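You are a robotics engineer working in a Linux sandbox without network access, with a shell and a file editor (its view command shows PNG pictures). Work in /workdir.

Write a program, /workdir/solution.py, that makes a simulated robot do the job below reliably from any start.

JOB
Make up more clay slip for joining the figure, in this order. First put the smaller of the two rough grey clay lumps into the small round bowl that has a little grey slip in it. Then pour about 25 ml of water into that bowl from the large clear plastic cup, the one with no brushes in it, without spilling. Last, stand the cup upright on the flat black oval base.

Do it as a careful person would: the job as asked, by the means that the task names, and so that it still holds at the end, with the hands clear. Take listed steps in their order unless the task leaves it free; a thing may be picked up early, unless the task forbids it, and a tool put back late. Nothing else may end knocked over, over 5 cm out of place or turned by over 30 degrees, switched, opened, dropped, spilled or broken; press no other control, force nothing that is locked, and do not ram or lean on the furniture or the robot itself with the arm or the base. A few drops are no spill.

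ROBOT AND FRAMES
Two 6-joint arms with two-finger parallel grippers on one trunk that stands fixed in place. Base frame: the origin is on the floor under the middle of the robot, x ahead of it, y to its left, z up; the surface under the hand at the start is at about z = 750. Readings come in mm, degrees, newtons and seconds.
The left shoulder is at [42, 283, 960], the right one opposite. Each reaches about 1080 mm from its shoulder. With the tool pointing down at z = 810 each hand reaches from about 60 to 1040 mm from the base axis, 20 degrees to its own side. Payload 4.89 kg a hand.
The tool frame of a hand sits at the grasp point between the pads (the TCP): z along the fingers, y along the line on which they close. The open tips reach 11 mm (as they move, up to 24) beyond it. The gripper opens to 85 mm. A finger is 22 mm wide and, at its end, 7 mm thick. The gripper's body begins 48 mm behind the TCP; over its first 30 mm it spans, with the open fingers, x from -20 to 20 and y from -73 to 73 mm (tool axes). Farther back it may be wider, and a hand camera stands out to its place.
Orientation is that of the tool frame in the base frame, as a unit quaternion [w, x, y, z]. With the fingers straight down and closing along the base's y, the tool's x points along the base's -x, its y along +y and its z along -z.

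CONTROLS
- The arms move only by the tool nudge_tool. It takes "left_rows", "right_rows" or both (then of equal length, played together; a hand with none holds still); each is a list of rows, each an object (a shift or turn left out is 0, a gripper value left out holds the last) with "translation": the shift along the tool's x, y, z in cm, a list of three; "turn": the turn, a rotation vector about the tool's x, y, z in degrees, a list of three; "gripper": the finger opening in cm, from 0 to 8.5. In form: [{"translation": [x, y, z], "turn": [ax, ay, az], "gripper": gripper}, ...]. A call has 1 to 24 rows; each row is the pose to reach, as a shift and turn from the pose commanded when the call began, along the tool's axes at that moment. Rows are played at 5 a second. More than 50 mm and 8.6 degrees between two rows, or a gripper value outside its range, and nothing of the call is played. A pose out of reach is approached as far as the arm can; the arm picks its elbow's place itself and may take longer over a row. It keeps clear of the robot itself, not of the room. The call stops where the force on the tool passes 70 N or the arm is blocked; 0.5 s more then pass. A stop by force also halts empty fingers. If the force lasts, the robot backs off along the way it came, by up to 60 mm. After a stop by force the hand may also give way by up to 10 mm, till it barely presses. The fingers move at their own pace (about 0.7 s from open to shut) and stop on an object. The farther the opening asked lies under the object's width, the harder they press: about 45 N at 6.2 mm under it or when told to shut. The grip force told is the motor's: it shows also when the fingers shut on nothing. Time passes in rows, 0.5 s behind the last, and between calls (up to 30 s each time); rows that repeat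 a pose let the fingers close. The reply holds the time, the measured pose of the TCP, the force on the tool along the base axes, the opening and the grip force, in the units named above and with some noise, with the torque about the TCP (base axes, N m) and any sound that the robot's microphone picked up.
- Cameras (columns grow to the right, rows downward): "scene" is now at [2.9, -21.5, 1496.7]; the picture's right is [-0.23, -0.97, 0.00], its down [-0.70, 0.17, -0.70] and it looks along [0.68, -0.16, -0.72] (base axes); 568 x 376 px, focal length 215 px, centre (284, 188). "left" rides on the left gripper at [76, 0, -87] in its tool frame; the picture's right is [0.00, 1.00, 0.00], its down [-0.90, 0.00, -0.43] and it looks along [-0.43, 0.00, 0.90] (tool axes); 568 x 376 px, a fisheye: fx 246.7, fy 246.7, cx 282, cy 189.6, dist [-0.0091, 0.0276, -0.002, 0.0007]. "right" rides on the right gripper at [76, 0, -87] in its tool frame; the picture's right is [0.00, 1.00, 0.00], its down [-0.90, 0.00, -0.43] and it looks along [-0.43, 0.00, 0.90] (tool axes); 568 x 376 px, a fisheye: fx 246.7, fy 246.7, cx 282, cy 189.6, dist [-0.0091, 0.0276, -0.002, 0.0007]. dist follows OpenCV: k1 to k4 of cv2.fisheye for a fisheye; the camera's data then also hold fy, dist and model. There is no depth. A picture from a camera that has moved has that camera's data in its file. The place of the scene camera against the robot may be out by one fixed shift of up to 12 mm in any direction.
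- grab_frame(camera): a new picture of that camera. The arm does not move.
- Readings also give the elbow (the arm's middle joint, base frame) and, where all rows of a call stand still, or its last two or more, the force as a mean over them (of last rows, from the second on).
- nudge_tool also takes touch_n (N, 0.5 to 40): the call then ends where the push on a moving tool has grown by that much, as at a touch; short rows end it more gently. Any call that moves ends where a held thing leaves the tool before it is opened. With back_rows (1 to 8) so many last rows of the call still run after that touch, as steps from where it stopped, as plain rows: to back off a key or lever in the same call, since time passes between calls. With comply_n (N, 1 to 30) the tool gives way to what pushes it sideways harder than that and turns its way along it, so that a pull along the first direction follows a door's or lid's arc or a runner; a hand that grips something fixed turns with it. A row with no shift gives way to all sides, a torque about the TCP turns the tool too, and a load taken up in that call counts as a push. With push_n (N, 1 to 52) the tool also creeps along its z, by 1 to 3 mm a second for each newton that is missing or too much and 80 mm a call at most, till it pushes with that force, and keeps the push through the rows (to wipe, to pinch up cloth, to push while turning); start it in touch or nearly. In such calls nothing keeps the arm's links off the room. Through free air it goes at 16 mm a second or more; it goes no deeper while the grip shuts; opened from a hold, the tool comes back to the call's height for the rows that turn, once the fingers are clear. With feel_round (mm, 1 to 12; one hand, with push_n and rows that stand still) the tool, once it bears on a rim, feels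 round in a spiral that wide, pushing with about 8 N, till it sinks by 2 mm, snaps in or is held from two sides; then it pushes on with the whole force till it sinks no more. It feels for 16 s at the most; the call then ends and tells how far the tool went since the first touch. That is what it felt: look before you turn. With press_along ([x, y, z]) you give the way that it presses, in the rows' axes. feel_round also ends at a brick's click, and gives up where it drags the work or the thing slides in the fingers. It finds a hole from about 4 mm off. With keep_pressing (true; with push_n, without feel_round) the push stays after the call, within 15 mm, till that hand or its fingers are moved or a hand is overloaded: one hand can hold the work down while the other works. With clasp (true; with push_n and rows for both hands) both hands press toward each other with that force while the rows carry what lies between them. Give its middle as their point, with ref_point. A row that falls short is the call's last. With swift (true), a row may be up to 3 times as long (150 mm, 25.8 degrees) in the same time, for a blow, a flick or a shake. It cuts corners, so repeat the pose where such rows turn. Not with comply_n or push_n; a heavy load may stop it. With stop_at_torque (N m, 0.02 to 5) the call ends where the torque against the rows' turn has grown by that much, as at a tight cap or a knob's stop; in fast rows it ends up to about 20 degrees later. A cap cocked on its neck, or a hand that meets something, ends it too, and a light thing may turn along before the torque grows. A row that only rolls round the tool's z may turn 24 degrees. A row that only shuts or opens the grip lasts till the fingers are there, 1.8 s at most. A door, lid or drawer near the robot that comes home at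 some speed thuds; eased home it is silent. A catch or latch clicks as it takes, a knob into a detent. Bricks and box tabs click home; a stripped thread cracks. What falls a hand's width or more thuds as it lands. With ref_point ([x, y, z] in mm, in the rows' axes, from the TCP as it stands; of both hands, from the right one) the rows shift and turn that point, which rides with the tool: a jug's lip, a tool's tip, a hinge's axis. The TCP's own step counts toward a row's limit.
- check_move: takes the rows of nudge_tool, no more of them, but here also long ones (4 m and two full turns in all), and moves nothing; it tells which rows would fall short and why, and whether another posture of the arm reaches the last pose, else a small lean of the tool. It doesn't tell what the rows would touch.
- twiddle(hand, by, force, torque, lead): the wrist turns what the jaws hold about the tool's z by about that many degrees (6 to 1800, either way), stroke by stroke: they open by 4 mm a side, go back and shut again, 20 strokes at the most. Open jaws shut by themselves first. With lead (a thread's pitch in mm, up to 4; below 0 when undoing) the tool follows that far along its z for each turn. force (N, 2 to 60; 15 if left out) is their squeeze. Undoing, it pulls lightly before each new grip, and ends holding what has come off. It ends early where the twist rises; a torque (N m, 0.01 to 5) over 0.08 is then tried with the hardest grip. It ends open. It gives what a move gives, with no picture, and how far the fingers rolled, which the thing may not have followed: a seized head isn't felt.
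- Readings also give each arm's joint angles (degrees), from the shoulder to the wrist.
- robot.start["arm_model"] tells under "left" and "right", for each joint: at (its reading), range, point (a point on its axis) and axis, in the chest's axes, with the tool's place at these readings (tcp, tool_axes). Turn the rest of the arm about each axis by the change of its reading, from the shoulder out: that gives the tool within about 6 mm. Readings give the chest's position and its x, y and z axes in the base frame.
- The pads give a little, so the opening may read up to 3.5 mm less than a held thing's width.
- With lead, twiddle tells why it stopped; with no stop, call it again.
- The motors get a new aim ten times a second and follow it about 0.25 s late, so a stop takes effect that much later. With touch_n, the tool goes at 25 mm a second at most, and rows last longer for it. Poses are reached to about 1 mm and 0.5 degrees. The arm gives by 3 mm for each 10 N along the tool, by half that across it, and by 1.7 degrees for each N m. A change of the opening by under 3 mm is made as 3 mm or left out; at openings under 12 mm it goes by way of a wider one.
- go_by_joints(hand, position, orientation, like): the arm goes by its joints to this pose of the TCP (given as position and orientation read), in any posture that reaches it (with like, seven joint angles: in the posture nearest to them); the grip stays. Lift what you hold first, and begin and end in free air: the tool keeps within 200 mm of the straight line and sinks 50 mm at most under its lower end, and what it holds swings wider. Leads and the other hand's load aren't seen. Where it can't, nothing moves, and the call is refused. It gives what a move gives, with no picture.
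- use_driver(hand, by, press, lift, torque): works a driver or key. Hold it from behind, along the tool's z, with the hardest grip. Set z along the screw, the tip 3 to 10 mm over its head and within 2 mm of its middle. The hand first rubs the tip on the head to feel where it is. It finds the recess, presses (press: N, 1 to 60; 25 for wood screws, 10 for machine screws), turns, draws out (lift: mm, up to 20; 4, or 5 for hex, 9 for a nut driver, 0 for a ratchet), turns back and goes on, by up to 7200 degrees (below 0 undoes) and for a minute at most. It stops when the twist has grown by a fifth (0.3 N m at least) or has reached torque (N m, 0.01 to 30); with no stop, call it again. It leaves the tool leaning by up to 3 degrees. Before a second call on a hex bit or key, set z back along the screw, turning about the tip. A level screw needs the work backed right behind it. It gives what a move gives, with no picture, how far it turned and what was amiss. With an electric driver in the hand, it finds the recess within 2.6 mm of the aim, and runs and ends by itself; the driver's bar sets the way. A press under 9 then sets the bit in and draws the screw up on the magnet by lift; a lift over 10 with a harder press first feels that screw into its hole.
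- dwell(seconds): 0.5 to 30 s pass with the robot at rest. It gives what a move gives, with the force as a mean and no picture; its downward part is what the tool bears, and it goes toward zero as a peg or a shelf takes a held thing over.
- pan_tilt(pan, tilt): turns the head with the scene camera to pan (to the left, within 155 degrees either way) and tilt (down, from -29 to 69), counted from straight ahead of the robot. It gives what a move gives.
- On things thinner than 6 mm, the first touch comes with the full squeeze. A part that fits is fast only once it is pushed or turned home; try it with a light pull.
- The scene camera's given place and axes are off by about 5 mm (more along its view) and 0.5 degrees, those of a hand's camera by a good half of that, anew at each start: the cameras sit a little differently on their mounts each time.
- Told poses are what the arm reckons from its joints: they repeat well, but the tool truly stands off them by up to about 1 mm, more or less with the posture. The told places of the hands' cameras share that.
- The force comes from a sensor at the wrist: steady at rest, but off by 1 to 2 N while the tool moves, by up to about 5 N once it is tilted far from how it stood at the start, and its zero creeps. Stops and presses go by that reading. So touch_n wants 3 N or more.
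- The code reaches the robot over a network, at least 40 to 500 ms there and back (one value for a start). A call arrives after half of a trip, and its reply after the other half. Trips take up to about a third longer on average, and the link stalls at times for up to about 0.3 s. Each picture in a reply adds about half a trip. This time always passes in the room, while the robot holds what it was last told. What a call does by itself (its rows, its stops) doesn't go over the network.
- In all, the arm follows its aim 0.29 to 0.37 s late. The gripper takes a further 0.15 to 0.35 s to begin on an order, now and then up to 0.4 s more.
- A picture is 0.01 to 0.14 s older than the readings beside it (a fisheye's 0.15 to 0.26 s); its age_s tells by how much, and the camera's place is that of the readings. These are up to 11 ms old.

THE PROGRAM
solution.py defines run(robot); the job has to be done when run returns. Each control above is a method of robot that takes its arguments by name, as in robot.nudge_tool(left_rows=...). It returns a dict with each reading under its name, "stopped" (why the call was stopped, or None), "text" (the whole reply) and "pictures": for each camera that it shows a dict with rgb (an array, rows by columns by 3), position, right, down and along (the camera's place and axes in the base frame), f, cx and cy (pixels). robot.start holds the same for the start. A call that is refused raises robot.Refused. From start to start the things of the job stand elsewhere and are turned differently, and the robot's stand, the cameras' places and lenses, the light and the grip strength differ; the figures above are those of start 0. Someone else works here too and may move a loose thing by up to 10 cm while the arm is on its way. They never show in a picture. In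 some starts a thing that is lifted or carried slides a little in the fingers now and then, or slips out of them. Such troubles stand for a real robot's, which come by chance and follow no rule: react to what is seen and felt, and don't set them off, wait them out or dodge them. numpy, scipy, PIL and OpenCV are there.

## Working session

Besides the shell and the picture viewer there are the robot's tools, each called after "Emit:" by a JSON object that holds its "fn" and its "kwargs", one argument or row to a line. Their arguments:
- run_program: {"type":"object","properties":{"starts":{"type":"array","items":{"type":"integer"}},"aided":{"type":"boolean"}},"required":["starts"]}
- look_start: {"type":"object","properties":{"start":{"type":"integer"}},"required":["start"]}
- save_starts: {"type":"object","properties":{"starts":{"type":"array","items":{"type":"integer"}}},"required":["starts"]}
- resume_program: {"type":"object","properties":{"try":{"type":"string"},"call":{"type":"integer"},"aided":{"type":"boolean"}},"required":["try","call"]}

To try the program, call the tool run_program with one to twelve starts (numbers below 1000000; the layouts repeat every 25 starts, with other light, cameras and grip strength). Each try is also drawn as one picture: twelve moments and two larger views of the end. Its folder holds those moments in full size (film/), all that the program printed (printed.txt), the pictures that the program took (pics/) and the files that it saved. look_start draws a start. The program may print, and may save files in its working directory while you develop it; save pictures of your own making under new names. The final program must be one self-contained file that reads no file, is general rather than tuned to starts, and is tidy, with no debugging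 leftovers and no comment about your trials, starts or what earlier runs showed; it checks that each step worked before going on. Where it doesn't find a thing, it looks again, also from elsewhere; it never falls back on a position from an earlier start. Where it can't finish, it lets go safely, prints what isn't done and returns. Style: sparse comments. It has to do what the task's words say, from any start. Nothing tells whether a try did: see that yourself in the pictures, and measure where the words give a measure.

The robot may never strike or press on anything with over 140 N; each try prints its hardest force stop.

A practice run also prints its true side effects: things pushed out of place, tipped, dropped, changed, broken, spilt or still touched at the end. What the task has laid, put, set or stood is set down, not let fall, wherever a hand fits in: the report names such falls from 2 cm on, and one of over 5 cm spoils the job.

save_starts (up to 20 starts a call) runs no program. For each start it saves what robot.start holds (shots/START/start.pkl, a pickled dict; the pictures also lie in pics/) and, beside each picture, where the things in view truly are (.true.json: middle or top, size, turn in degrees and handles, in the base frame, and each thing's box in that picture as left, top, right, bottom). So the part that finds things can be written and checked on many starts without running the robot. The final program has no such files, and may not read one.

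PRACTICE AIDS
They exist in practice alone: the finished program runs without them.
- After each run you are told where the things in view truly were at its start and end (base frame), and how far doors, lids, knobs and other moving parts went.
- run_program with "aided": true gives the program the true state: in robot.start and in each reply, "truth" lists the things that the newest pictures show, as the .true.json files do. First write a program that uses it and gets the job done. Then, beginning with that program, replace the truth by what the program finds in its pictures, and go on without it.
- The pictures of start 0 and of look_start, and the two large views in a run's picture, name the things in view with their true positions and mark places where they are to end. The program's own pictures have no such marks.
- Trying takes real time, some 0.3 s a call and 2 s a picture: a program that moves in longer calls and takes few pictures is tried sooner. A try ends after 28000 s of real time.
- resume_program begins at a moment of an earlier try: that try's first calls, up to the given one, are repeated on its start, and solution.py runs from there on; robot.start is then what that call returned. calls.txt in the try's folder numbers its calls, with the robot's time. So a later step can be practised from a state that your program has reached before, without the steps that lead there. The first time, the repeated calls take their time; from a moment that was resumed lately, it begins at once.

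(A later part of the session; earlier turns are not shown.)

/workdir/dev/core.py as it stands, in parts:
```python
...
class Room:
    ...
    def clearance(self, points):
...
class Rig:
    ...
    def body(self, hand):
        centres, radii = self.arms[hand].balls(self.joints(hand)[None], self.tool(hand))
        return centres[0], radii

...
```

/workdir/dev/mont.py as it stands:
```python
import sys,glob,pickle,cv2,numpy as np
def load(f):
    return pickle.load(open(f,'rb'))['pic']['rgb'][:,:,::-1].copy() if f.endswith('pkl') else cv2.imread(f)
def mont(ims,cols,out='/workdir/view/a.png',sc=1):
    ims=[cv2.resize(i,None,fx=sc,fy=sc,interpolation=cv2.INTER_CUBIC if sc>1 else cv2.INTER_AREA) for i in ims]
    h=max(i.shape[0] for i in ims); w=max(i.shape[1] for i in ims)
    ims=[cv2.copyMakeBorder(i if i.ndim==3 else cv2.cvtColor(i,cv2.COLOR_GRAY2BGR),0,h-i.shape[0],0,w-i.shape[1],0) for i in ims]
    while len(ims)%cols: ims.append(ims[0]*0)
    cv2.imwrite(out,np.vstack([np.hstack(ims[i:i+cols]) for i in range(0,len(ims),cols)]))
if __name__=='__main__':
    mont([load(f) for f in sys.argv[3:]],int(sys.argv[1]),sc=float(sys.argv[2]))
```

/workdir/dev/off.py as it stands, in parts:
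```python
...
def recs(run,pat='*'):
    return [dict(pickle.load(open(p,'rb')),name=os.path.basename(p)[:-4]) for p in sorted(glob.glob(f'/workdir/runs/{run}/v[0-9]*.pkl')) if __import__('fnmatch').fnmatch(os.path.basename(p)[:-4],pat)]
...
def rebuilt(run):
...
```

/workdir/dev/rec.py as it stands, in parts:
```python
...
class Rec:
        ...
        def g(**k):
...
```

Emit:
{"fn": "run_program", "kwargs": {
  "starts": [2,11]
}}

```text
start 2: the program crashed; ended at 200 s after 117 calls; force stops 0; side effects: water cup is still touched; picture: runs/011_start2/film.png
truly, at the start (base frame, mm): small clay lump middle [632.0, 72.0, 820.0]; slip bowl middle [593.0, 277.0, 770.0], turned -90.0 degrees; clear water cup middle [780.0, -148.0, 804.0], turned -142.0 degrees; black oval base middle [344.0, -139.0, 754.0], turned 43.0 degrees; spray button middle [635.0, -141.0, 876.0], slid to -0.0 (shut 0.0, open 6.0); big clay lump middle [702.0, 157.0, 821.0]; clay-crusted tub middle [600.0, 426.0, 812.0], turned -50.0 degrees; blue paint tube middle [648.0, 322.0, 761.0], turned -36.0 degrees; turntable plate middle [686.0, 115.0, 804.0], turned to -0.0 degrees (shut 0.0, open 360.0); pink-tipped stick middle [666.0, 263.0, 754.0], turned -31.0 degrees; grey wooden stick middle [675.0, 272.0, 754.0], turned -26.0 degrees; small spray bottle middle [635.0, -141.0, 807.0], turned -90.0 degrees; cream plastic smoother middle [572.0, 340.0, 751.0], turned -6.0 degrees; blue ball tool middle [646.0, 379.0, 756.0], turned 176.0 degrees; lid middle [657.0, 414.0, 764.0], turned -16.0 degrees; lid middle [745.0, 354.0, 764.0], turned -150.0 degrees
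truly, at the end (base frame, mm): small clay lump middle [592.0, 277.0, 765.0]; slip bowl middle [593.0, 277.0, 770.0], turned -90.0 degrees; clear water cup middle [487.0, 288.0, 903.0], turned -141.0 degrees; toothpick middle [572.0, 320.0, 751.0], turned -29.0 degrees; cream plastic smoother middle [572.0, 340.0, 751.0], turned -6.0 degrees; clay-crusted tub middle [600.0, 426.0, 812.0], turned -50.0 degrees; blue paint tube middle [648.0, 322.0, 761.0], turned -36.0 degrees; pink-tipped stick middle [666.0, 263.0, 754.0], turned -31.0 degrees; grey wooden stick middle [675.0, 272.0, 754.0], turned -26.0 degrees; blue ball tool middle [646.0, 379.0, 756.0], turned 176.0 degrees; lid middle [657.0, 414.0, 764.0], turned -16.0 degrees; big clay lump middle [702.0, 157.0, 821.0]; yellow paint pot middle [662.0, 436.0, 764.0], turned -16.0 degrees; turntable plate middle [686.0, 115.0, 804.0], turned to -0.2 degrees (shut 0.0, open 360.0); lid middle [745.0, 354.0, 764.0], turned -150.0 degrees; pink paint pot middle [755.0, 337.0, 764.0], turned -150.0 degrees
truly, parts that move: spray button slides from 0 (shut) to 6 (open) mm: -0 at the start, -0 to -0 on the way, -0 at the end; turntable plate turns from 0 (shut) to 360 (open) degrees: -0 at the start, -0.2 to 0.1 on the way, -0.2 at the end
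-0.01  0.45] 0.9
reach 0 0 None [-0.02 -0.41  0.61] 0.98
squeeze 73.0 74.9 9.2
  watch 0.89 [  9.42   1.2  -60.79] [-2.92 -0.23 57.22] 8.7
cup taken 144.2
pour plan 10.458997090657553 (np.float64(42.69020261513132), -60, 0)
  watch 0.99 [  9.29   0.94 -60.95] [-3.06 -0.03 57.22] 8.6
water 0 82.2 0.32
  watch 1.0 [  9.59   1.13 -60.69] [-3.13 -0.04 57.21] 8.8
water 10 83.4 0.32
  watch 1.0 [  9.37   1.25 -60.93] [-2.97 -0.12 57.22] 8.3
water 15 83.8 0.32
  watch 1.0 [  9.49   1.25 -60.86] [-3.06 -0.12 57.22] 8.4
water 20 84.4 0.31
  watch 1.0 [  9.36   1.22 -60.81] [-2.99 -0.11 57.22] 8.4
water 25 84.4 0.32
  watch 1.0 [  9.39   1.22 -60.83] [-3.   -0.11 57.22] 8.4
water 30 84.4 0.32
bowl 31.632269312641313 [591.82 277.74 790.  ] [592.41 277.32 790.01]
bowl 55.63226931264131 [592.41 277.32 790.01] [592.68 276.89 790.  ]
  watch 1.0 [  9.5    1.22 -60.95] [-3.07  0.05 57.22] 8.3
water 0 43.9 0.24
  watch 1.0 [  9.89   1.16 -60.58] [-3.2  -0.06 57.21] 8.1
water 10 45.5 0.25
  watch 1.0 [  9.75   0.83 -60.98] [-3.11 -0.08 57.22] 8.1
water 15 45.8 0.27
  watch 1.0 [  9.89   0.89 -60.91] [-3.2  -0.1  57.21] 8.0
water 20 45.8 0.25
  watch 1.0 [ 10.     0.87 -61.01] [-3.27 -0.09 57.21] 8.6
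water 25 45.8 0.24
  watch 1.0 [  9.95   0.87 -61.  ] [-3.23 -0.08 57.21] 8.5
water 30 45.8 0.25
POUR 69.6 extra 3.0 full 84.4 poured 38.7 -> -0.8
poured 199.9
Traceback (most recent call last):
  File "solution.py", line 1453, in run
    j.stand_cup(); print('stood',j.rig.state['time'])
    ~~~~~~~~~~~^^
  File "solution.py", line 1423, in stand_cup
    self.base = self.look_past_cup("oval base", find_base, self.base)
                ~~~~~~~~~~~~~~~~~~^^^^^^^^^^^^^^^^^^^^^^^^^^^^^^^^^^^
  File "solution.py", line 1297, in look_past_cup
    self.carry_cup(*pose)
    ~~~~~~~~~~~~~~^^^^^^^
  File "solution.py", line 1285, in carry_cup
    self.rig.travel(self.hand, p, r, step=20, turn=5)
    ~~~~~~~~~~~~~~~^^^^^^^^^^^^^^^^^^^^^^^^^^^^^^^^^^
  File "solution.py", line 610, in travel
    self.make_way(hand, self.arms[hand].solve(P, R, self.flipped(hand)))
    ~~~~~~~~~~~~~^^^^^^^^^^^^^^^^^^^^^^^^^^^^^^^^^^^^^^^^^^^^^^^^^^^^^^^
  File "solution.py", line 574, in make_way
    raise Halt("the arms are in each other's way")
<run_path>.Halt: the arms are in each other's way

start 11: the program crashed; ended at 247 s after 135 calls; force stops 0; side effects: none; picture: runs/011_start11/film.png
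truly, at the start (base frame, mm): small clay lump middle [498.0, -891.0, 820.0]; slip bowl middle [615.0, -719.0, 770.0], turned -135.0 degrees; clear water cup middle [447.0, -1151.0, 804.0], turned 173.0 degrees; black oval base middle [65.0, -886.0, 754.0], turned 148.0 degrees; cream plastic smoother middle [645.0, -659.0, 751.0], turned -51.0 degrees; clay-crusted tub middle [725.0, -618.0, 812.0], turned -95.0 degrees; blue paint tube middle [686.0, -725.0, 761.0], turned -81.0 degrees; big clay lump middle [608.0, -880.0, 821.0]; blue ball tool middle [725.0, -684.0, 756.0], turned 131.0 degrees; turntable plate middle [567.0, -898.0, 804.0], turned to -0.0 degrees (shut 0.0, open 360.0); yellow paint pot middle [777.0, -655.0, 764.0], turned -61.0 degrees; white turntable middle [567.0, -898.0, 772.0], turned -135.0 degrees
truly, at the end (base frame, mm): small clay lump middle [614.0, -718.0, 764.0]; slip bowl middle [615.0, -719.0, 770.0], turned -135.0 degrees; clear water cup middle [447.0, -1151.0, 804.0], turned 173.0 degrees; black oval base middle [65.0, -886.0, 754.0], turned 148.0 degrees; small spray bottle middle [349.0, -1043.0, 807.0], turned -135.0 degrees; lid middle [519.0, -1186.0, 822.0], turned 153.0 degrees; small varnish bottle middle [519.0, -1186.0, 788.0], turned 153.0 degrees; pink smoothing stick middle [399.0, -971.0, 752.0], turned 166.0 degrees; turntable plate middle [567.0, -898.0, 804.0], turned to 1.1 degrees (shut 0.0, open 360.0); white pen middle [494.0, -1206.0, 754.0], turned -96.0 degrees; fine pale blue brush middle [572.0, -1189.0, 757.0], turned -119.0 degrees; paint-stained tissue middle [290.0, -1108.0, 751.0], its own corners [[213.0, -1043.0, 750.0], [190.0, -1116.0, 751.0], [367.0, -1172.0, 751.0], [390.0, -1100.0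, 751.0]], 100% lying open; big clay lump middle [607.0, -880.0, 821.0]; grey tissue middle [289.0, -1127.0, 750.0], its own corners [[191.0, -1071.0, 750.0], [181.0, -1159.0, 750.0], [388.0, -1183.0, 750.0], [398.0, -1096.0, 750.0]], 100% lying open; white turntable middle [567.0, -898.0, 772.0], turned -135.0 degrees; lid middle [683.0, -1191.0, 839.0], turned -68.0 degrees
truly, parts that move: turntable plate turns from 0 (shut) to 360 (open) degrees: -0 at the start, -0.4 to 1.4 on the way, 1.1 at the end; spray button slides from 0 (shut) to 6 (open) mm: -0 at the start, -0 to -0 on the way, -0 at the end
, narrow=np.float64(162.88061624580033)) [(np.float64(-68.7), 'left', np.float64(-107.11938375419969)), (np.float64(1.8), 'right', np.float64(-107.11938375419969))]
match 0.887609 0 -1
grip 55 55.2 0.1
grip 50 50.5 0.1
grip 45 45.3 0.2
grip 40 40.0 4.3
carried None 40.0 2.4
bowl [ 614.36 -717.22  789.45] [ 615.04 -717.14  790.  ]
release [ 615.  -717.4  796.8] 40.0 3.0 47.0
in bowl [ 614.87 -716.99  790.  ] 0.08281578
lump done 103.8
grasp 5.149817276000976 right -95.037097640682 (np.float64(-137.0), 'left', np.float64(-76.13763183070289))
reach 70 90 None [-1.01 -0.24  0.03] 0.98
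reach 70 0 None [-0.41  0.23  0.07] 0.91
reach 35 0 stopped in row 3 (right hand): the force on the tool changed by as much as was asked; the commanded pose now lies on the row's line, as far along as the tool got [ 0.19 -0.24 -0.25] 0.93
grasp 4.763306427001953 right -95.06026734883912 (np.float64(-137.0), 'left', np.float64(-76.14575516755616))
reach 70 90 None [-0.97  0.36 -0.11] 0.98
reach 70 0 None [-0.25  0.2   0.  ] 0.92
reach 35 0 stopped in row 2 (right hand): the force on the tool changed by as much as was asked; the commanded pose now lies on the row's line, as far along as the tool got [-0.01 -0.03 -0.02] 0.93
grasp 4.381924438476562 right -95.06375186642624 (np.float64(-137.0), 'left', np.float64(-76.14427953723975))
reach 70 90 None [-0.95  0.77 -0.03] 0.98
reach 70 0 None [-0.77  0.67 -0.25] 0.94
reach 35 0 stopped in row 2 (right hand): the force on the tool changed by as much as was asked; the commanded pose now lies on the row's line, as far along as the tool got [ 0.82 -0.26 -0.06] 0.93
grasp 4.746788787841797 right -95.05159813203518 (np.float64(-137.0), 'left', np.float64(-76.14137653577598))
reach 70 90 None [-0.99  0.13 -0.08] 0.97
reach 70 0 None [-0.34  0.47 -0.15] 0.91
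reach 35 0 stopped in row 2 (right hand): the force on the tool changed by as much as was asked; the commanded pose now lies on the row's line, as far along as the tool got [-0.08  0.18 -0.15] 0.91
Traceback (most recent call last):
  File "solution.py", line 1451, in run
    j.take_cup(); print('cup taken',j.rig.state['time'])
    ~~~~~~~~~~^^
  File "solution.py", line 1261, in take_cup
    raise Halt("the cup could not be taken")
<run_path>.Halt: the cup could not be taken
```

```bash
cd /workdir; grep -n "stopped\|touch" runs/011_start11/calls.txt | cut -c1-400 | head; ls runs/011_start11 | grep reach; cat > dev/t12.py <<'E'
from off import *
j=rebuilt('011_start11')
for r in recs('011_start11','*reach*')[:6]:
    st=r['state']; j.rig.state=st
    print(r['name'],st['right_position'],st['right_contact_force'],st['right_wrist_torque'],st['right_joint angles'],st['right_elbow'])
    c,rad=j.rig.body('right'); g=j.room.clearance(c)-rad; o=np.argsort(g[7:])[:4]+7
    print('   ',[(int(k-39),c[k].round().tolist(),round(g[k])) for k in o])
E
cd dev; python3 t12.py; cd ..; ls runs/011_start11/film; python3 dev/mont.py 2 1.3 runs/011_start11/v0{23,24}*.pkl
```

```text
v024_r_reach_cup-take_cup.pkl
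v025_r_reach_cup-take_cup.pkl
v026_r_reach_cup-take_cup.pkl
v031_r_reach_cup-take_cup.pkl
v032_r_reach_cup-take_cup.pkl
v033_r_reach_cup-take_cup.pkl
v038_r_reach_cup-take_cup.pkl
v039_r_reach_cup-take_cup.pkl
v040_r_reach_cup-take_cup.pkl
v045_r_reach_cup-take_cup.pkl
v046_r_reach_cup-take_cup.pkl
v047_r_reach_cup-take_cup.pkl
v024_r_reach_cup-take_cup [453.6, -1079.7, 924.4] [-1.8, 2.0, -4.5] [-0.72, -0.07, 0.26] [-59.4, 41.0, 0.0, 76.0, 1.5, -122.9, 14.5] [208.1, -657.0, 1280.9]
    [(4, [400.0, -1033.0, 941.0], 54), (3, [402.0, -1050.0, 935.0], 55), (2, [407.0, -1068.0, 928.0], 62), (1, [408.0, -1079.0, 918.0], 67)]
v025_r_reach_cup-take_cup [452.8, -1080.9, 833.5] [-1.4, 3.0, -4.5] [-0.78, -0.03, 0.22] [-59.5, 47.6, 0.0, 79.5, 12.1, -122.8, 14.4] [225.0, -686.9, 1247.0]
    [(4, [400.0, -1034.0, 849.0], 13), (11, [513.0, -1044.0, 850.0], 15), (14, [461.0, -983.0, 871.0], 16), (3, [402.0, -1051.0, 843.0], 16)]
v026_r_reach_cup-take_cup [451.6, -1094.5, 828.6] [-1.8, 1.8, -1.8] [-0.52, -0.05, 0.24] [-60.3, 49.1, 0.0, 77.1, 10.8, -122.0, 14.4] [225.1, -694.9, 1239.1]
    [(4, [399.0, -1048.0, 844.0], 9), (14, [460.0, -997.0, 867.0], 14), (3, [401.0, -1065.0, 838.0], 14), (12, [509.0, -1036.0, 853.0], 15)]
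v031_r_reach_cup-take_cup [453.1, -1080.2, 924.0] [-1.7, 2.6, -4.8] [-0.8, -0.04, 0.27] [-59.4, 41.1, 0.0, 76.2, 1.9, -123.1, 14.5] [207.9, -657.0, 1280.2]
    [(4, [400.0, -1033.0, 939.0], 52), (3, [402.0, -1050.0, 933.0], 54), (2, [406.0, -1068.0, 926.0], 60), (5, [406.0, -1012.0, 948.0], 65)]
v032_r_reach_cup-take_cup [453.1, -1080.6, 834.1] [-1.8, 3.0, -4.6] [-0.79, -0.06, 0.28] [-59.4, 47.7, 0.0, 79.1, 11.5, -123.1, 14.4] [226.1, -687.1, 1246.0]
    [(4, [400.0, -1034.0, 850.0], 13), (11, [514.0, -1044.0, 850.0], 15), (14, [462.0, -983.0, 872.0], 17), (3, [402.0, -1051.0, 844.0], 17)]
v033_r_reach_cup-take_cup [451.7, -1092.9, 828.7] [-2.1, 1.9, -3.1] [-0.59, -0.05, 0.28] [-60.1, 49.0, 0.0, 77.3, 10.9, -122.3, 14.2] [226.1, -695.1, 1238.8]
    [(4, [399.0, -1046.0, 845.0], 10), (14, [461.0, -995.0, 867.0], 13), (3, [401.0, -1063.0, 839.0], 15), (12, [510.0, -1034.0, 853.0], 15)]
00_0s.png
01_20s.png
02_33s.png
03_66s.png
04_78s.png
05_99s.png
06_114s.png
07_143s.png
08_163s.png
09_192s.png
10_216s.png
11_247s.png
```

```bash
cd /workdir && grep -n "" runs/011_start11/calls.txt | sed -n '66,80p' | cut -c1-200; python3 dev/mont.py 2 1.0 runs/011_start11/film/0{7,8,9}*.png runs/011_start11/v026*.pkl; python3 -c "
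import cv2;print(cv2.imread('/workdir/view/a.png').shape)"
```

```text
66:66 127.7 s grab_frame
67:67 130.3 s nudge_tool
68:68 130.4 s grab_frame
69:69 132.1 s nudge_tool
70:70 132.2 s grab_frame
71:71 134.2 s nudge_tool
72:72 136.5 s nudge_tool
73:73 137.8 s nudge_tool
74:74 142.9 s go_by_joints
75:75 144.0 s nudge_tool
76:76 144.1 s grab_frame
77:77 146.1 s nudge_tool
78:78 146.2 s grab_frame
79:79 147.7 s nudge_tool
80:80 147.8 s grab_frame
(800, 1280, 3)
```

View /workdir/view/a.png

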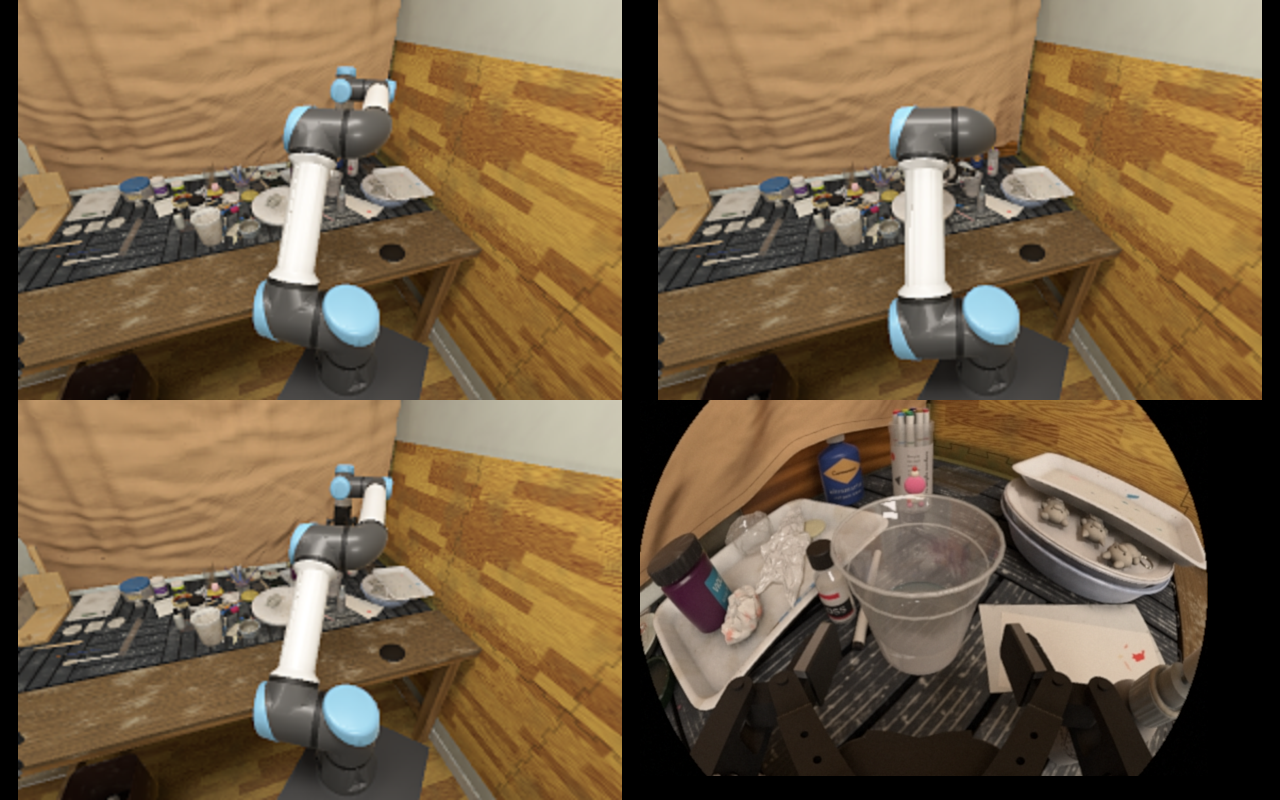

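```bash
cd /workdir; wc -l src/*; ls runs | tail -20
```

```text
  168 src/10_base.py
  174 src/20_room.py
  271 src/30_arm.py
  204 src/40_find.py
   88 src/45_cup.py
  521 src/50_job.py
 1426 total
003_start2
004_start2
005_start2
006_start2
007_start2
008_start2
009_start0
009_start1
009_start11
009_start14
010_start11
010_start14
010_start2
010_start20
011_start11
011_start2
```

```bash
cd /workdir; cat src/10_base.py src/20_room.py
```

```text
"""Make up clay slip: small lump into the bowl, 25 ml of water onto it, cup onto the oval base."""
import itertools
from collections import namedtuple

import cv2
import numpy as np
from scipy import ndimage
from scipy.optimize import least_squares
from scipy.spatial import cKDTree
from scipy.spatial.transform import Rotation

TABLE = 750.0
UP = np.array([0.0, 0.0, 1.0])
HANDS = ("left", "right")
CAMERA = np.array([76.0, 0.0, -87.0])
OPEN = 85.0


class Halt(Exception):
    """The job cannot go on."""


def norm(v):
    return np.linalg.norm(v, axis=-1)


def unit(v):
    return v / (norm(v)[..., None] + 1e-12)


def spin(rotvec):
    return Rotation.from_rotvec(rotvec, degrees=True).as_matrix()


def heading(azimuth):
    a = np.radians(azimuth)
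    return np.stack([np.cos(a), np.sin(a), 0 * a], -1)


def bearing(v):
    return np.degrees(np.arctan2(v[1], v[0]))


def at_height(p, z):
    return np.array([p[0], p[1], z], float)


def circle(centre, radius, count):
    return centre + radius * heading(np.arange(count) * 360.0 / count)


def pointing(azimuth, pitch):
    """Tool axes for fingers that dip by pitch, with the camera on top."""
    z = heading(azimuth) * np.cos(np.radians(pitch)) - UP * np.sin(np.radians(pitch))
    y = heading(azimuth - 90.0)
    return np.column_stack([np.cross(y, z), y, z])


def downward(azimuth):
    """Tool axes for fingers straight down, with the camera looking toward azimuth."""
    return pointing(azimuth + 180.0, 90.0)


def path_through(poses, step=25.0, turn=5.0):
    """Positions and axes along straight legs through the poses, the first one included."""
    P, R = [poses[0][0]], [poses[0][1]]
    for (p0, r0), (p1, r1) in zip(poses, poses[1:]):
        w = Rotation.from_matrix(r1 @ r0.T).as_rotvec(degrees=True)
        count = max(1, int(np.ceil(max(norm(p1 - p0) / step, norm(w) / turn))))
        share = np.arange(1, count + 1)[:, None] / count
        P.extend(p0 + share * (p1 - p0))
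        R.extend(spin(share * w) @ r0)
    return np.array(P), np.array(R)


# ---------------------------------------------------------------- pictures

def sample(image, uv):
    uv = uv.astype(np.float32)
    flat = uv.reshape(-1, uv.shape[-2], 2)
    out = cv2.remap(image, flat[..., 0], flat[..., 1], cv2.INTER_LINEAR)
    return out.reshape(uv.shape[:-1] + image.shape[2:])


def blur(image, sigma):
    return cv2.GaussianBlur(image, (0, 0), sigma)


class View:
    """A picture with its camera. mount is the camera's own correction, shared by its pictures."""

    def __init__(self, picture, mount, centres, radii):
        self.rgb = np.asarray(picture["rgb"]).astype(np.float32)
        self.told_place = np.array(picture["position"], float)
        self.told_axes = np.column_stack([picture[k] for k in ("right", "down", "along")])
        self.focal = np.array([picture["f"], picture.get("fy", picture["f"])], float)
        self.centre = np.array([picture["cx"], picture["cy"]], float)
        self.dist = picture["dist"] if picture.get("model") == "fisheye" else None
        self.mount = mount
        self.free = self.uncovered(centres, radii)

    def pose(self, mount=None):
        mount = self.mount if mount is None else mount
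        return self.told_place + self.told_axes @ mount[:3], self.told_axes @ spin(mount[3:])

    @property
    def place(self):
        return self.pose()[0]

    @property
    def light(self):
        return np.log(self.rgb.mean(2) + 12)

    @property
    def blue(self):
        log = np.log(self.rgb + 12)
        return (log[..., 1] + log[..., 2]) / 2 - log[..., 0]

    def bend(self, angle):
        return angle * np.polyval([*self.dist[::-1], 1.0], angle * angle)

    def project(self, points):
        place, axes = self.pose()
        d = (points - place) @ axes
        if self.dist is None:
            scale = 1 / np.maximum(d[..., 2], 1e-3)
        else:
            r = np.hypot(d[..., 0], d[..., 1]) + 1e-9
            scale = self.bend(np.arctan2(r, d[..., 2])) / r
        return np.clip(self.centre + self.focal * d[..., :2] * scale[..., None], -9999, 9999)

    def rays(self, uv):
        """Unit rays in the camera's own axes."""
        xy = (uv - self.centre) / self.focal
        r = norm(xy) + 1e-9
        grid = np.linspace(0, 1.7, 400)
        angle = np.arctan(r) if self.dist is None else np.interp(r, self.bend(grid), grid)
        return np.concatenate([xy * (np.sin(angle) / r)[..., None], np.cos(angle)[..., None]], -1)

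    def uncovered(self, centres, radii):
        """1 where the picture shows neither the robot nor the lens's dark corners."""
        h, w = self.rgb.shape[:2]
        rays = self.rays(np.stack(np.meshgrid(np.arange(1.5, w, 4), np.arange(1.5, h, 4)), -1))
        d = (centres - self.told_place) @ self.told_axes
        outside = norm(d) > radii + 8
        d, radii = d[outside], radii[outside]
        hidden = (rays @ d.T > np.sqrt(norm(d) ** 2 - radii ** 2)).any(-1)
        if self.dist is not None:
            hidden |= rays[..., 2] < np.cos(np.radians(62))
        return cv2.resize((~hidden).astype(np.float32), (w, h), interpolation=cv2.INTER_NEAREST)

    def unmasked(self):
        """The same picture, for what lies in front of the fingers."""
        self.free = self.uncovered(np.zeros((0, 3)), np.zeros(0))
        return self

    def lay(self, image, points):
        """The image's values at these points of the room, and whether they are in sight."""
        uv = self.project(points)
        return sample(image, uv), sample(self.free, uv) > 0.99


def level_grid(centre, z, half, cell):
    steps = np.arange(-half, half + cell / 2, cell)
    x, y = np.meshgrid(centre[0] + steps, centre[1] + steps)
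    return np.stack([x, y, np.full_like(x, z)], -1)


# ---------------------------------------------------------------- the room, from stereo

def match_features(a, b):
    """Rays (in each camera's axes) of the features that two pictures share."""
    for view in (a, b):
        if not hasattr(view, "features"):
            grey = view.rgb.mean(2).astype(np.uint8)
            spots, marks = cv2.SIFT_create(1800, contrastThreshold=0.015).detectAndCompute(
                grey, cv2.erode(view.free, np.ones((7, 7))).astype(np.uint8))
            view.features = view.rays(np.array([s.pt for s in spots]).reshape(-1, 2) - 0.25), marks
    if min(len(a.features[0]), len(b.features[0])) < 2:
        return a, b, np.zeros((0, 3)), np.zeros((0, 3))
    found = cv2.BFMatcher().knnMatch(a.features[1], b.features[1], k=2)
    index = np.array([(m.queryIdx, m.trainIdx) for m, n in found if m.distance < 0.78 * n.distance],
                     int).reshape(-1, 2)
    rays = a.features[0][index[:, 0]], b.features[0][index[:, 1]]
    keep = np.abs(ray_miss((a, b, *rays))) < 2.0
    return a, b, rays[0][keep], rays[1][keep]


def ray_miss(pair, mount=None):
    """Degrees by which matched rays miss one another."""
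    (pa, ra), (pb, rb) = pair[0].pose(mount), pair[1].pose(mount)
    da, db, line = pair[2] @ ra.T, pair[3] @ rb.T, unit(pb - pa)
    na, nb = np.cross(line, da), np.cross(line, db)
    return np.degrees((na * db).sum(-1) / (np.hypot(norm(na), norm(nb)) + 1e-9))


def meeting_points(pair, mount=None):
    (pa, ra), (pb, rb) = pair[0].pose(mount), pair[1].pose(mount)
    da, db = pair[2] @ ra.T, pair[3] @ rb.T
    n = np.cross(da, db)
    along = (np.cross(pb - pa, db) * n).sum(-1) / (norm(n) ** 2 + 1e-12)
    return pa + da * along[:, None], (norm(n) > 0.06) & (along > 120)


def triangulate(pair):
    points, good = meeting_points(pair)
    return points[good & (np.abs(ray_miss(pair)) < 0.4)]


def calibrate(mount, pairs):
    """Corrects a hand camera's mount so that the rays of its pictures meet, and on the table top."""
    pairs = [p for p in pairs if len(p[2]) >= 20]
    if len(pairs) < 3:
        return

    def misses(x, on_table):
        soft = [0.15 * np.arcsinh(ray_miss(p, x) / 0.15) for p in pairs]
        heights = [np.mean(meeting_points(p, x)[0][:, 2]) - TABLE for p in on_table]
        return np.concatenate([np.tanh(s / 0.2) * 8 / np.sqrt(len(s)) for s in soft]
                              + [np.arcsinh(heights), x[:3] / 2.5, x[3:] / 0.3])

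    on_table = []
    for _ in range(2):
        mount[:] = least_squares(misses, mount, x_scale=[1, 1, 1, 0.1, 0.1, 0.1], max_nfev=25,
                                 args=(on_table,)).x
        on_table = []
        for pair in pairs:
            z = meeting_points(pair)[0][:, 2]
            low = np.abs(z - TABLE) < 10
            if low.sum() >= 25:
                level = np.abs(z - np.median(z[low])) < 3
                on_table.append((*pair[:2], pair[2][level], pair[3][level]))


def find_walls(points):
    """Upright planes with nothing behind them, as (normal toward the robot, offset)."""
    points = points[np.unique(np.round(points / 30), axis=0, return_index=True)[1]]
    rest = points[(np.abs(points[:, 2] - TABLE) > 20) & (points[:, 2] > 150)]
    walls, rng = [], np.random.default_rng(0)
    while len(rest) >= 12 and len(walls) < 3:
        a, b = rest[rng.integers(len(rest), size=(2, 2500))]
        normals = unit(np.cross(a - b, UP))
        normals *= -np.sign((normals * a).sum(1))[:, None]
        offsets = (normals * a).sum(1)
        near = np.abs(rest @ normals.T - offsets) < 8
        votes = near.sum(0) - 2 * (points @ normals.T - offsets < -25).sum(0)
        votes[(near & (rest[:, 2:] > TABLE + 100)).sum(0) < 4] = 0
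        votes[norm((a - b)[:, :2]) < 150] = 0
        if votes.max() < 9:
            break
        on = rest[near[:, votes.argmax()]]
        middle = at_height(on.mean(0), 0)
        normal = np.append(np.linalg.svd(on[:, :2] - middle[:2], full_matrices=False)[2][1], 0)
        normal *= -np.sign(normal @ middle)
        walls.append((normal, normal @ middle))
        rest = rest[(rest - middle) @ normal > 45]
    return walls


def stereo_points(a, b):
    """Dense points above the table from two pictures that look down on it."""
    cell, half, shifts = 1.6, 480, 112
    pa, pb = a.place, b.place
    span = norm(pb - pa)
    ex = (pb - pa) / span
    ez = unit(ex * ex[2] - UP)
    depth = (pa[2] - TABLE + 25) / -ez[2]
    u, v = np.meshgrid(np.arange(-half - shifts * cell, half, cell) + span / 2,
                       np.arange(-half, half, cell))
    plane = pa + depth * ez + u[..., None] * ex + v[..., None] * np.cross(ez, ex)
    images, seen = [], []
    for view in (a, b):
        light = view.light
        detail = light - blur(light, 5)
        detail /= np.sqrt(blur(detail * detail, 5)) + 0.025
        image, free = view.lay(np.clip(128 + 45 * detail, 0, 255).astype(np.uint8), plane)
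        images.append(image)
        seen.append(ndimage.binary_erosion(free, iterations=3))
    matcher = cv2.StereoSGBM_create(0, shifts, 5, P1=300, P2=2400, disp12MaxDiff=1, preFilterCap=63,
                                    uniquenessRatio=12, speckleWindowSize=50, speckleRange=1,
                                    mode=cv2.STEREO_SGBM_MODE_HH)
    shift = matcher.compute(*images) / 16.0
    rows, columns = np.nonzero((shift > 1) & seen[0])
    shift = shift[rows, columns]
    both = seen[1][rows, np.maximum(columns - shift.astype(int), 0)]
    return (pa + (plane[rows, columns] - pa) * (span / (span + shift * cell))[:, None])[both]


def clouds_from(views):
    return [stereo_points(a, b) for a, b in itertools.combinations(views, 2)
            if a.mount is b.mount and 85 < norm(a.place - b.place) < 200]


class Room:
    """What stands on the table, as a map of heights, and the walls."""
    CELL = 5.0

    def __init__(self):
        self.walls = []
        self.heights = None

    def add(self, centre, clouds):
        """Takes in what at least three of these clouds agree on."""
        shape = (300, 300, 52)
        if self.heights is None:
            self.corner, self.heights = at_height(centre - 750, TABLE), np.full(shape[:2], TABLE)
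        votes = np.zeros(shape, np.uint8)
        for cloud in clouds:
            index = np.round((cloud - self.corner) / self.CELL).astype(int)
            index = index[((index >= 0) & (index < shape)).all(1)]
            filled = np.zeros(shape, np.uint8)
            filled[tuple(index.T)] = 1
            votes += ndimage.maximum_filter(filled, (1, 1, 3))
        solid = votes >= 3
        labels, _ = ndimage.label(solid, np.ones((3, 3, 3)))
        solid &= (np.bincount(labels.ravel()) >= 14)[labels]
        top = (solid * np.arange(shape[2])).max(2)
        self.heights, self.field = np.maximum(self.heights, TABLE + self.CELL * (top - 1)), None

    def ground(self, points):
        index = np.moveaxis((points - self.corner)[..., :2] / self.CELL, -1, 0)
        return ndimage.map_coordinates(ndimage.maximum_filter(self.heights, 3), index, order=0, cval=TABLE)

    def mark(self, centre, radius, z):
        """Sets a round patch of the map to this height."""
        cells = np.indices(self.heights.shape).transpose(1, 2, 0) * self.CELL + self.corner[:2]
        self.heights[norm(cells - centre[:2]) < radius] = z
        self.field = None

    def clearance(self, points):
        gap = points[..., 2] - TABLE
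        for normal, offset in self.walls:
            gap = np.minimum(gap, points @ normal - offset - 12)
        if self.heights is not None:
            if self.field is None:
                empty = self.heights[..., None] < TABLE + self.CELL * np.arange(60) - 1
                self.field = ndimage.distance_transform_edt(empty, self.CELL).astype(np.float32)
            index = np.moveaxis((points - self.corner) / self.CELL, -1, 0)
            gap = np.minimum(gap, ndimage.map_coordinates(self.field, index, order=1, cval=999.0))
        return gap
```

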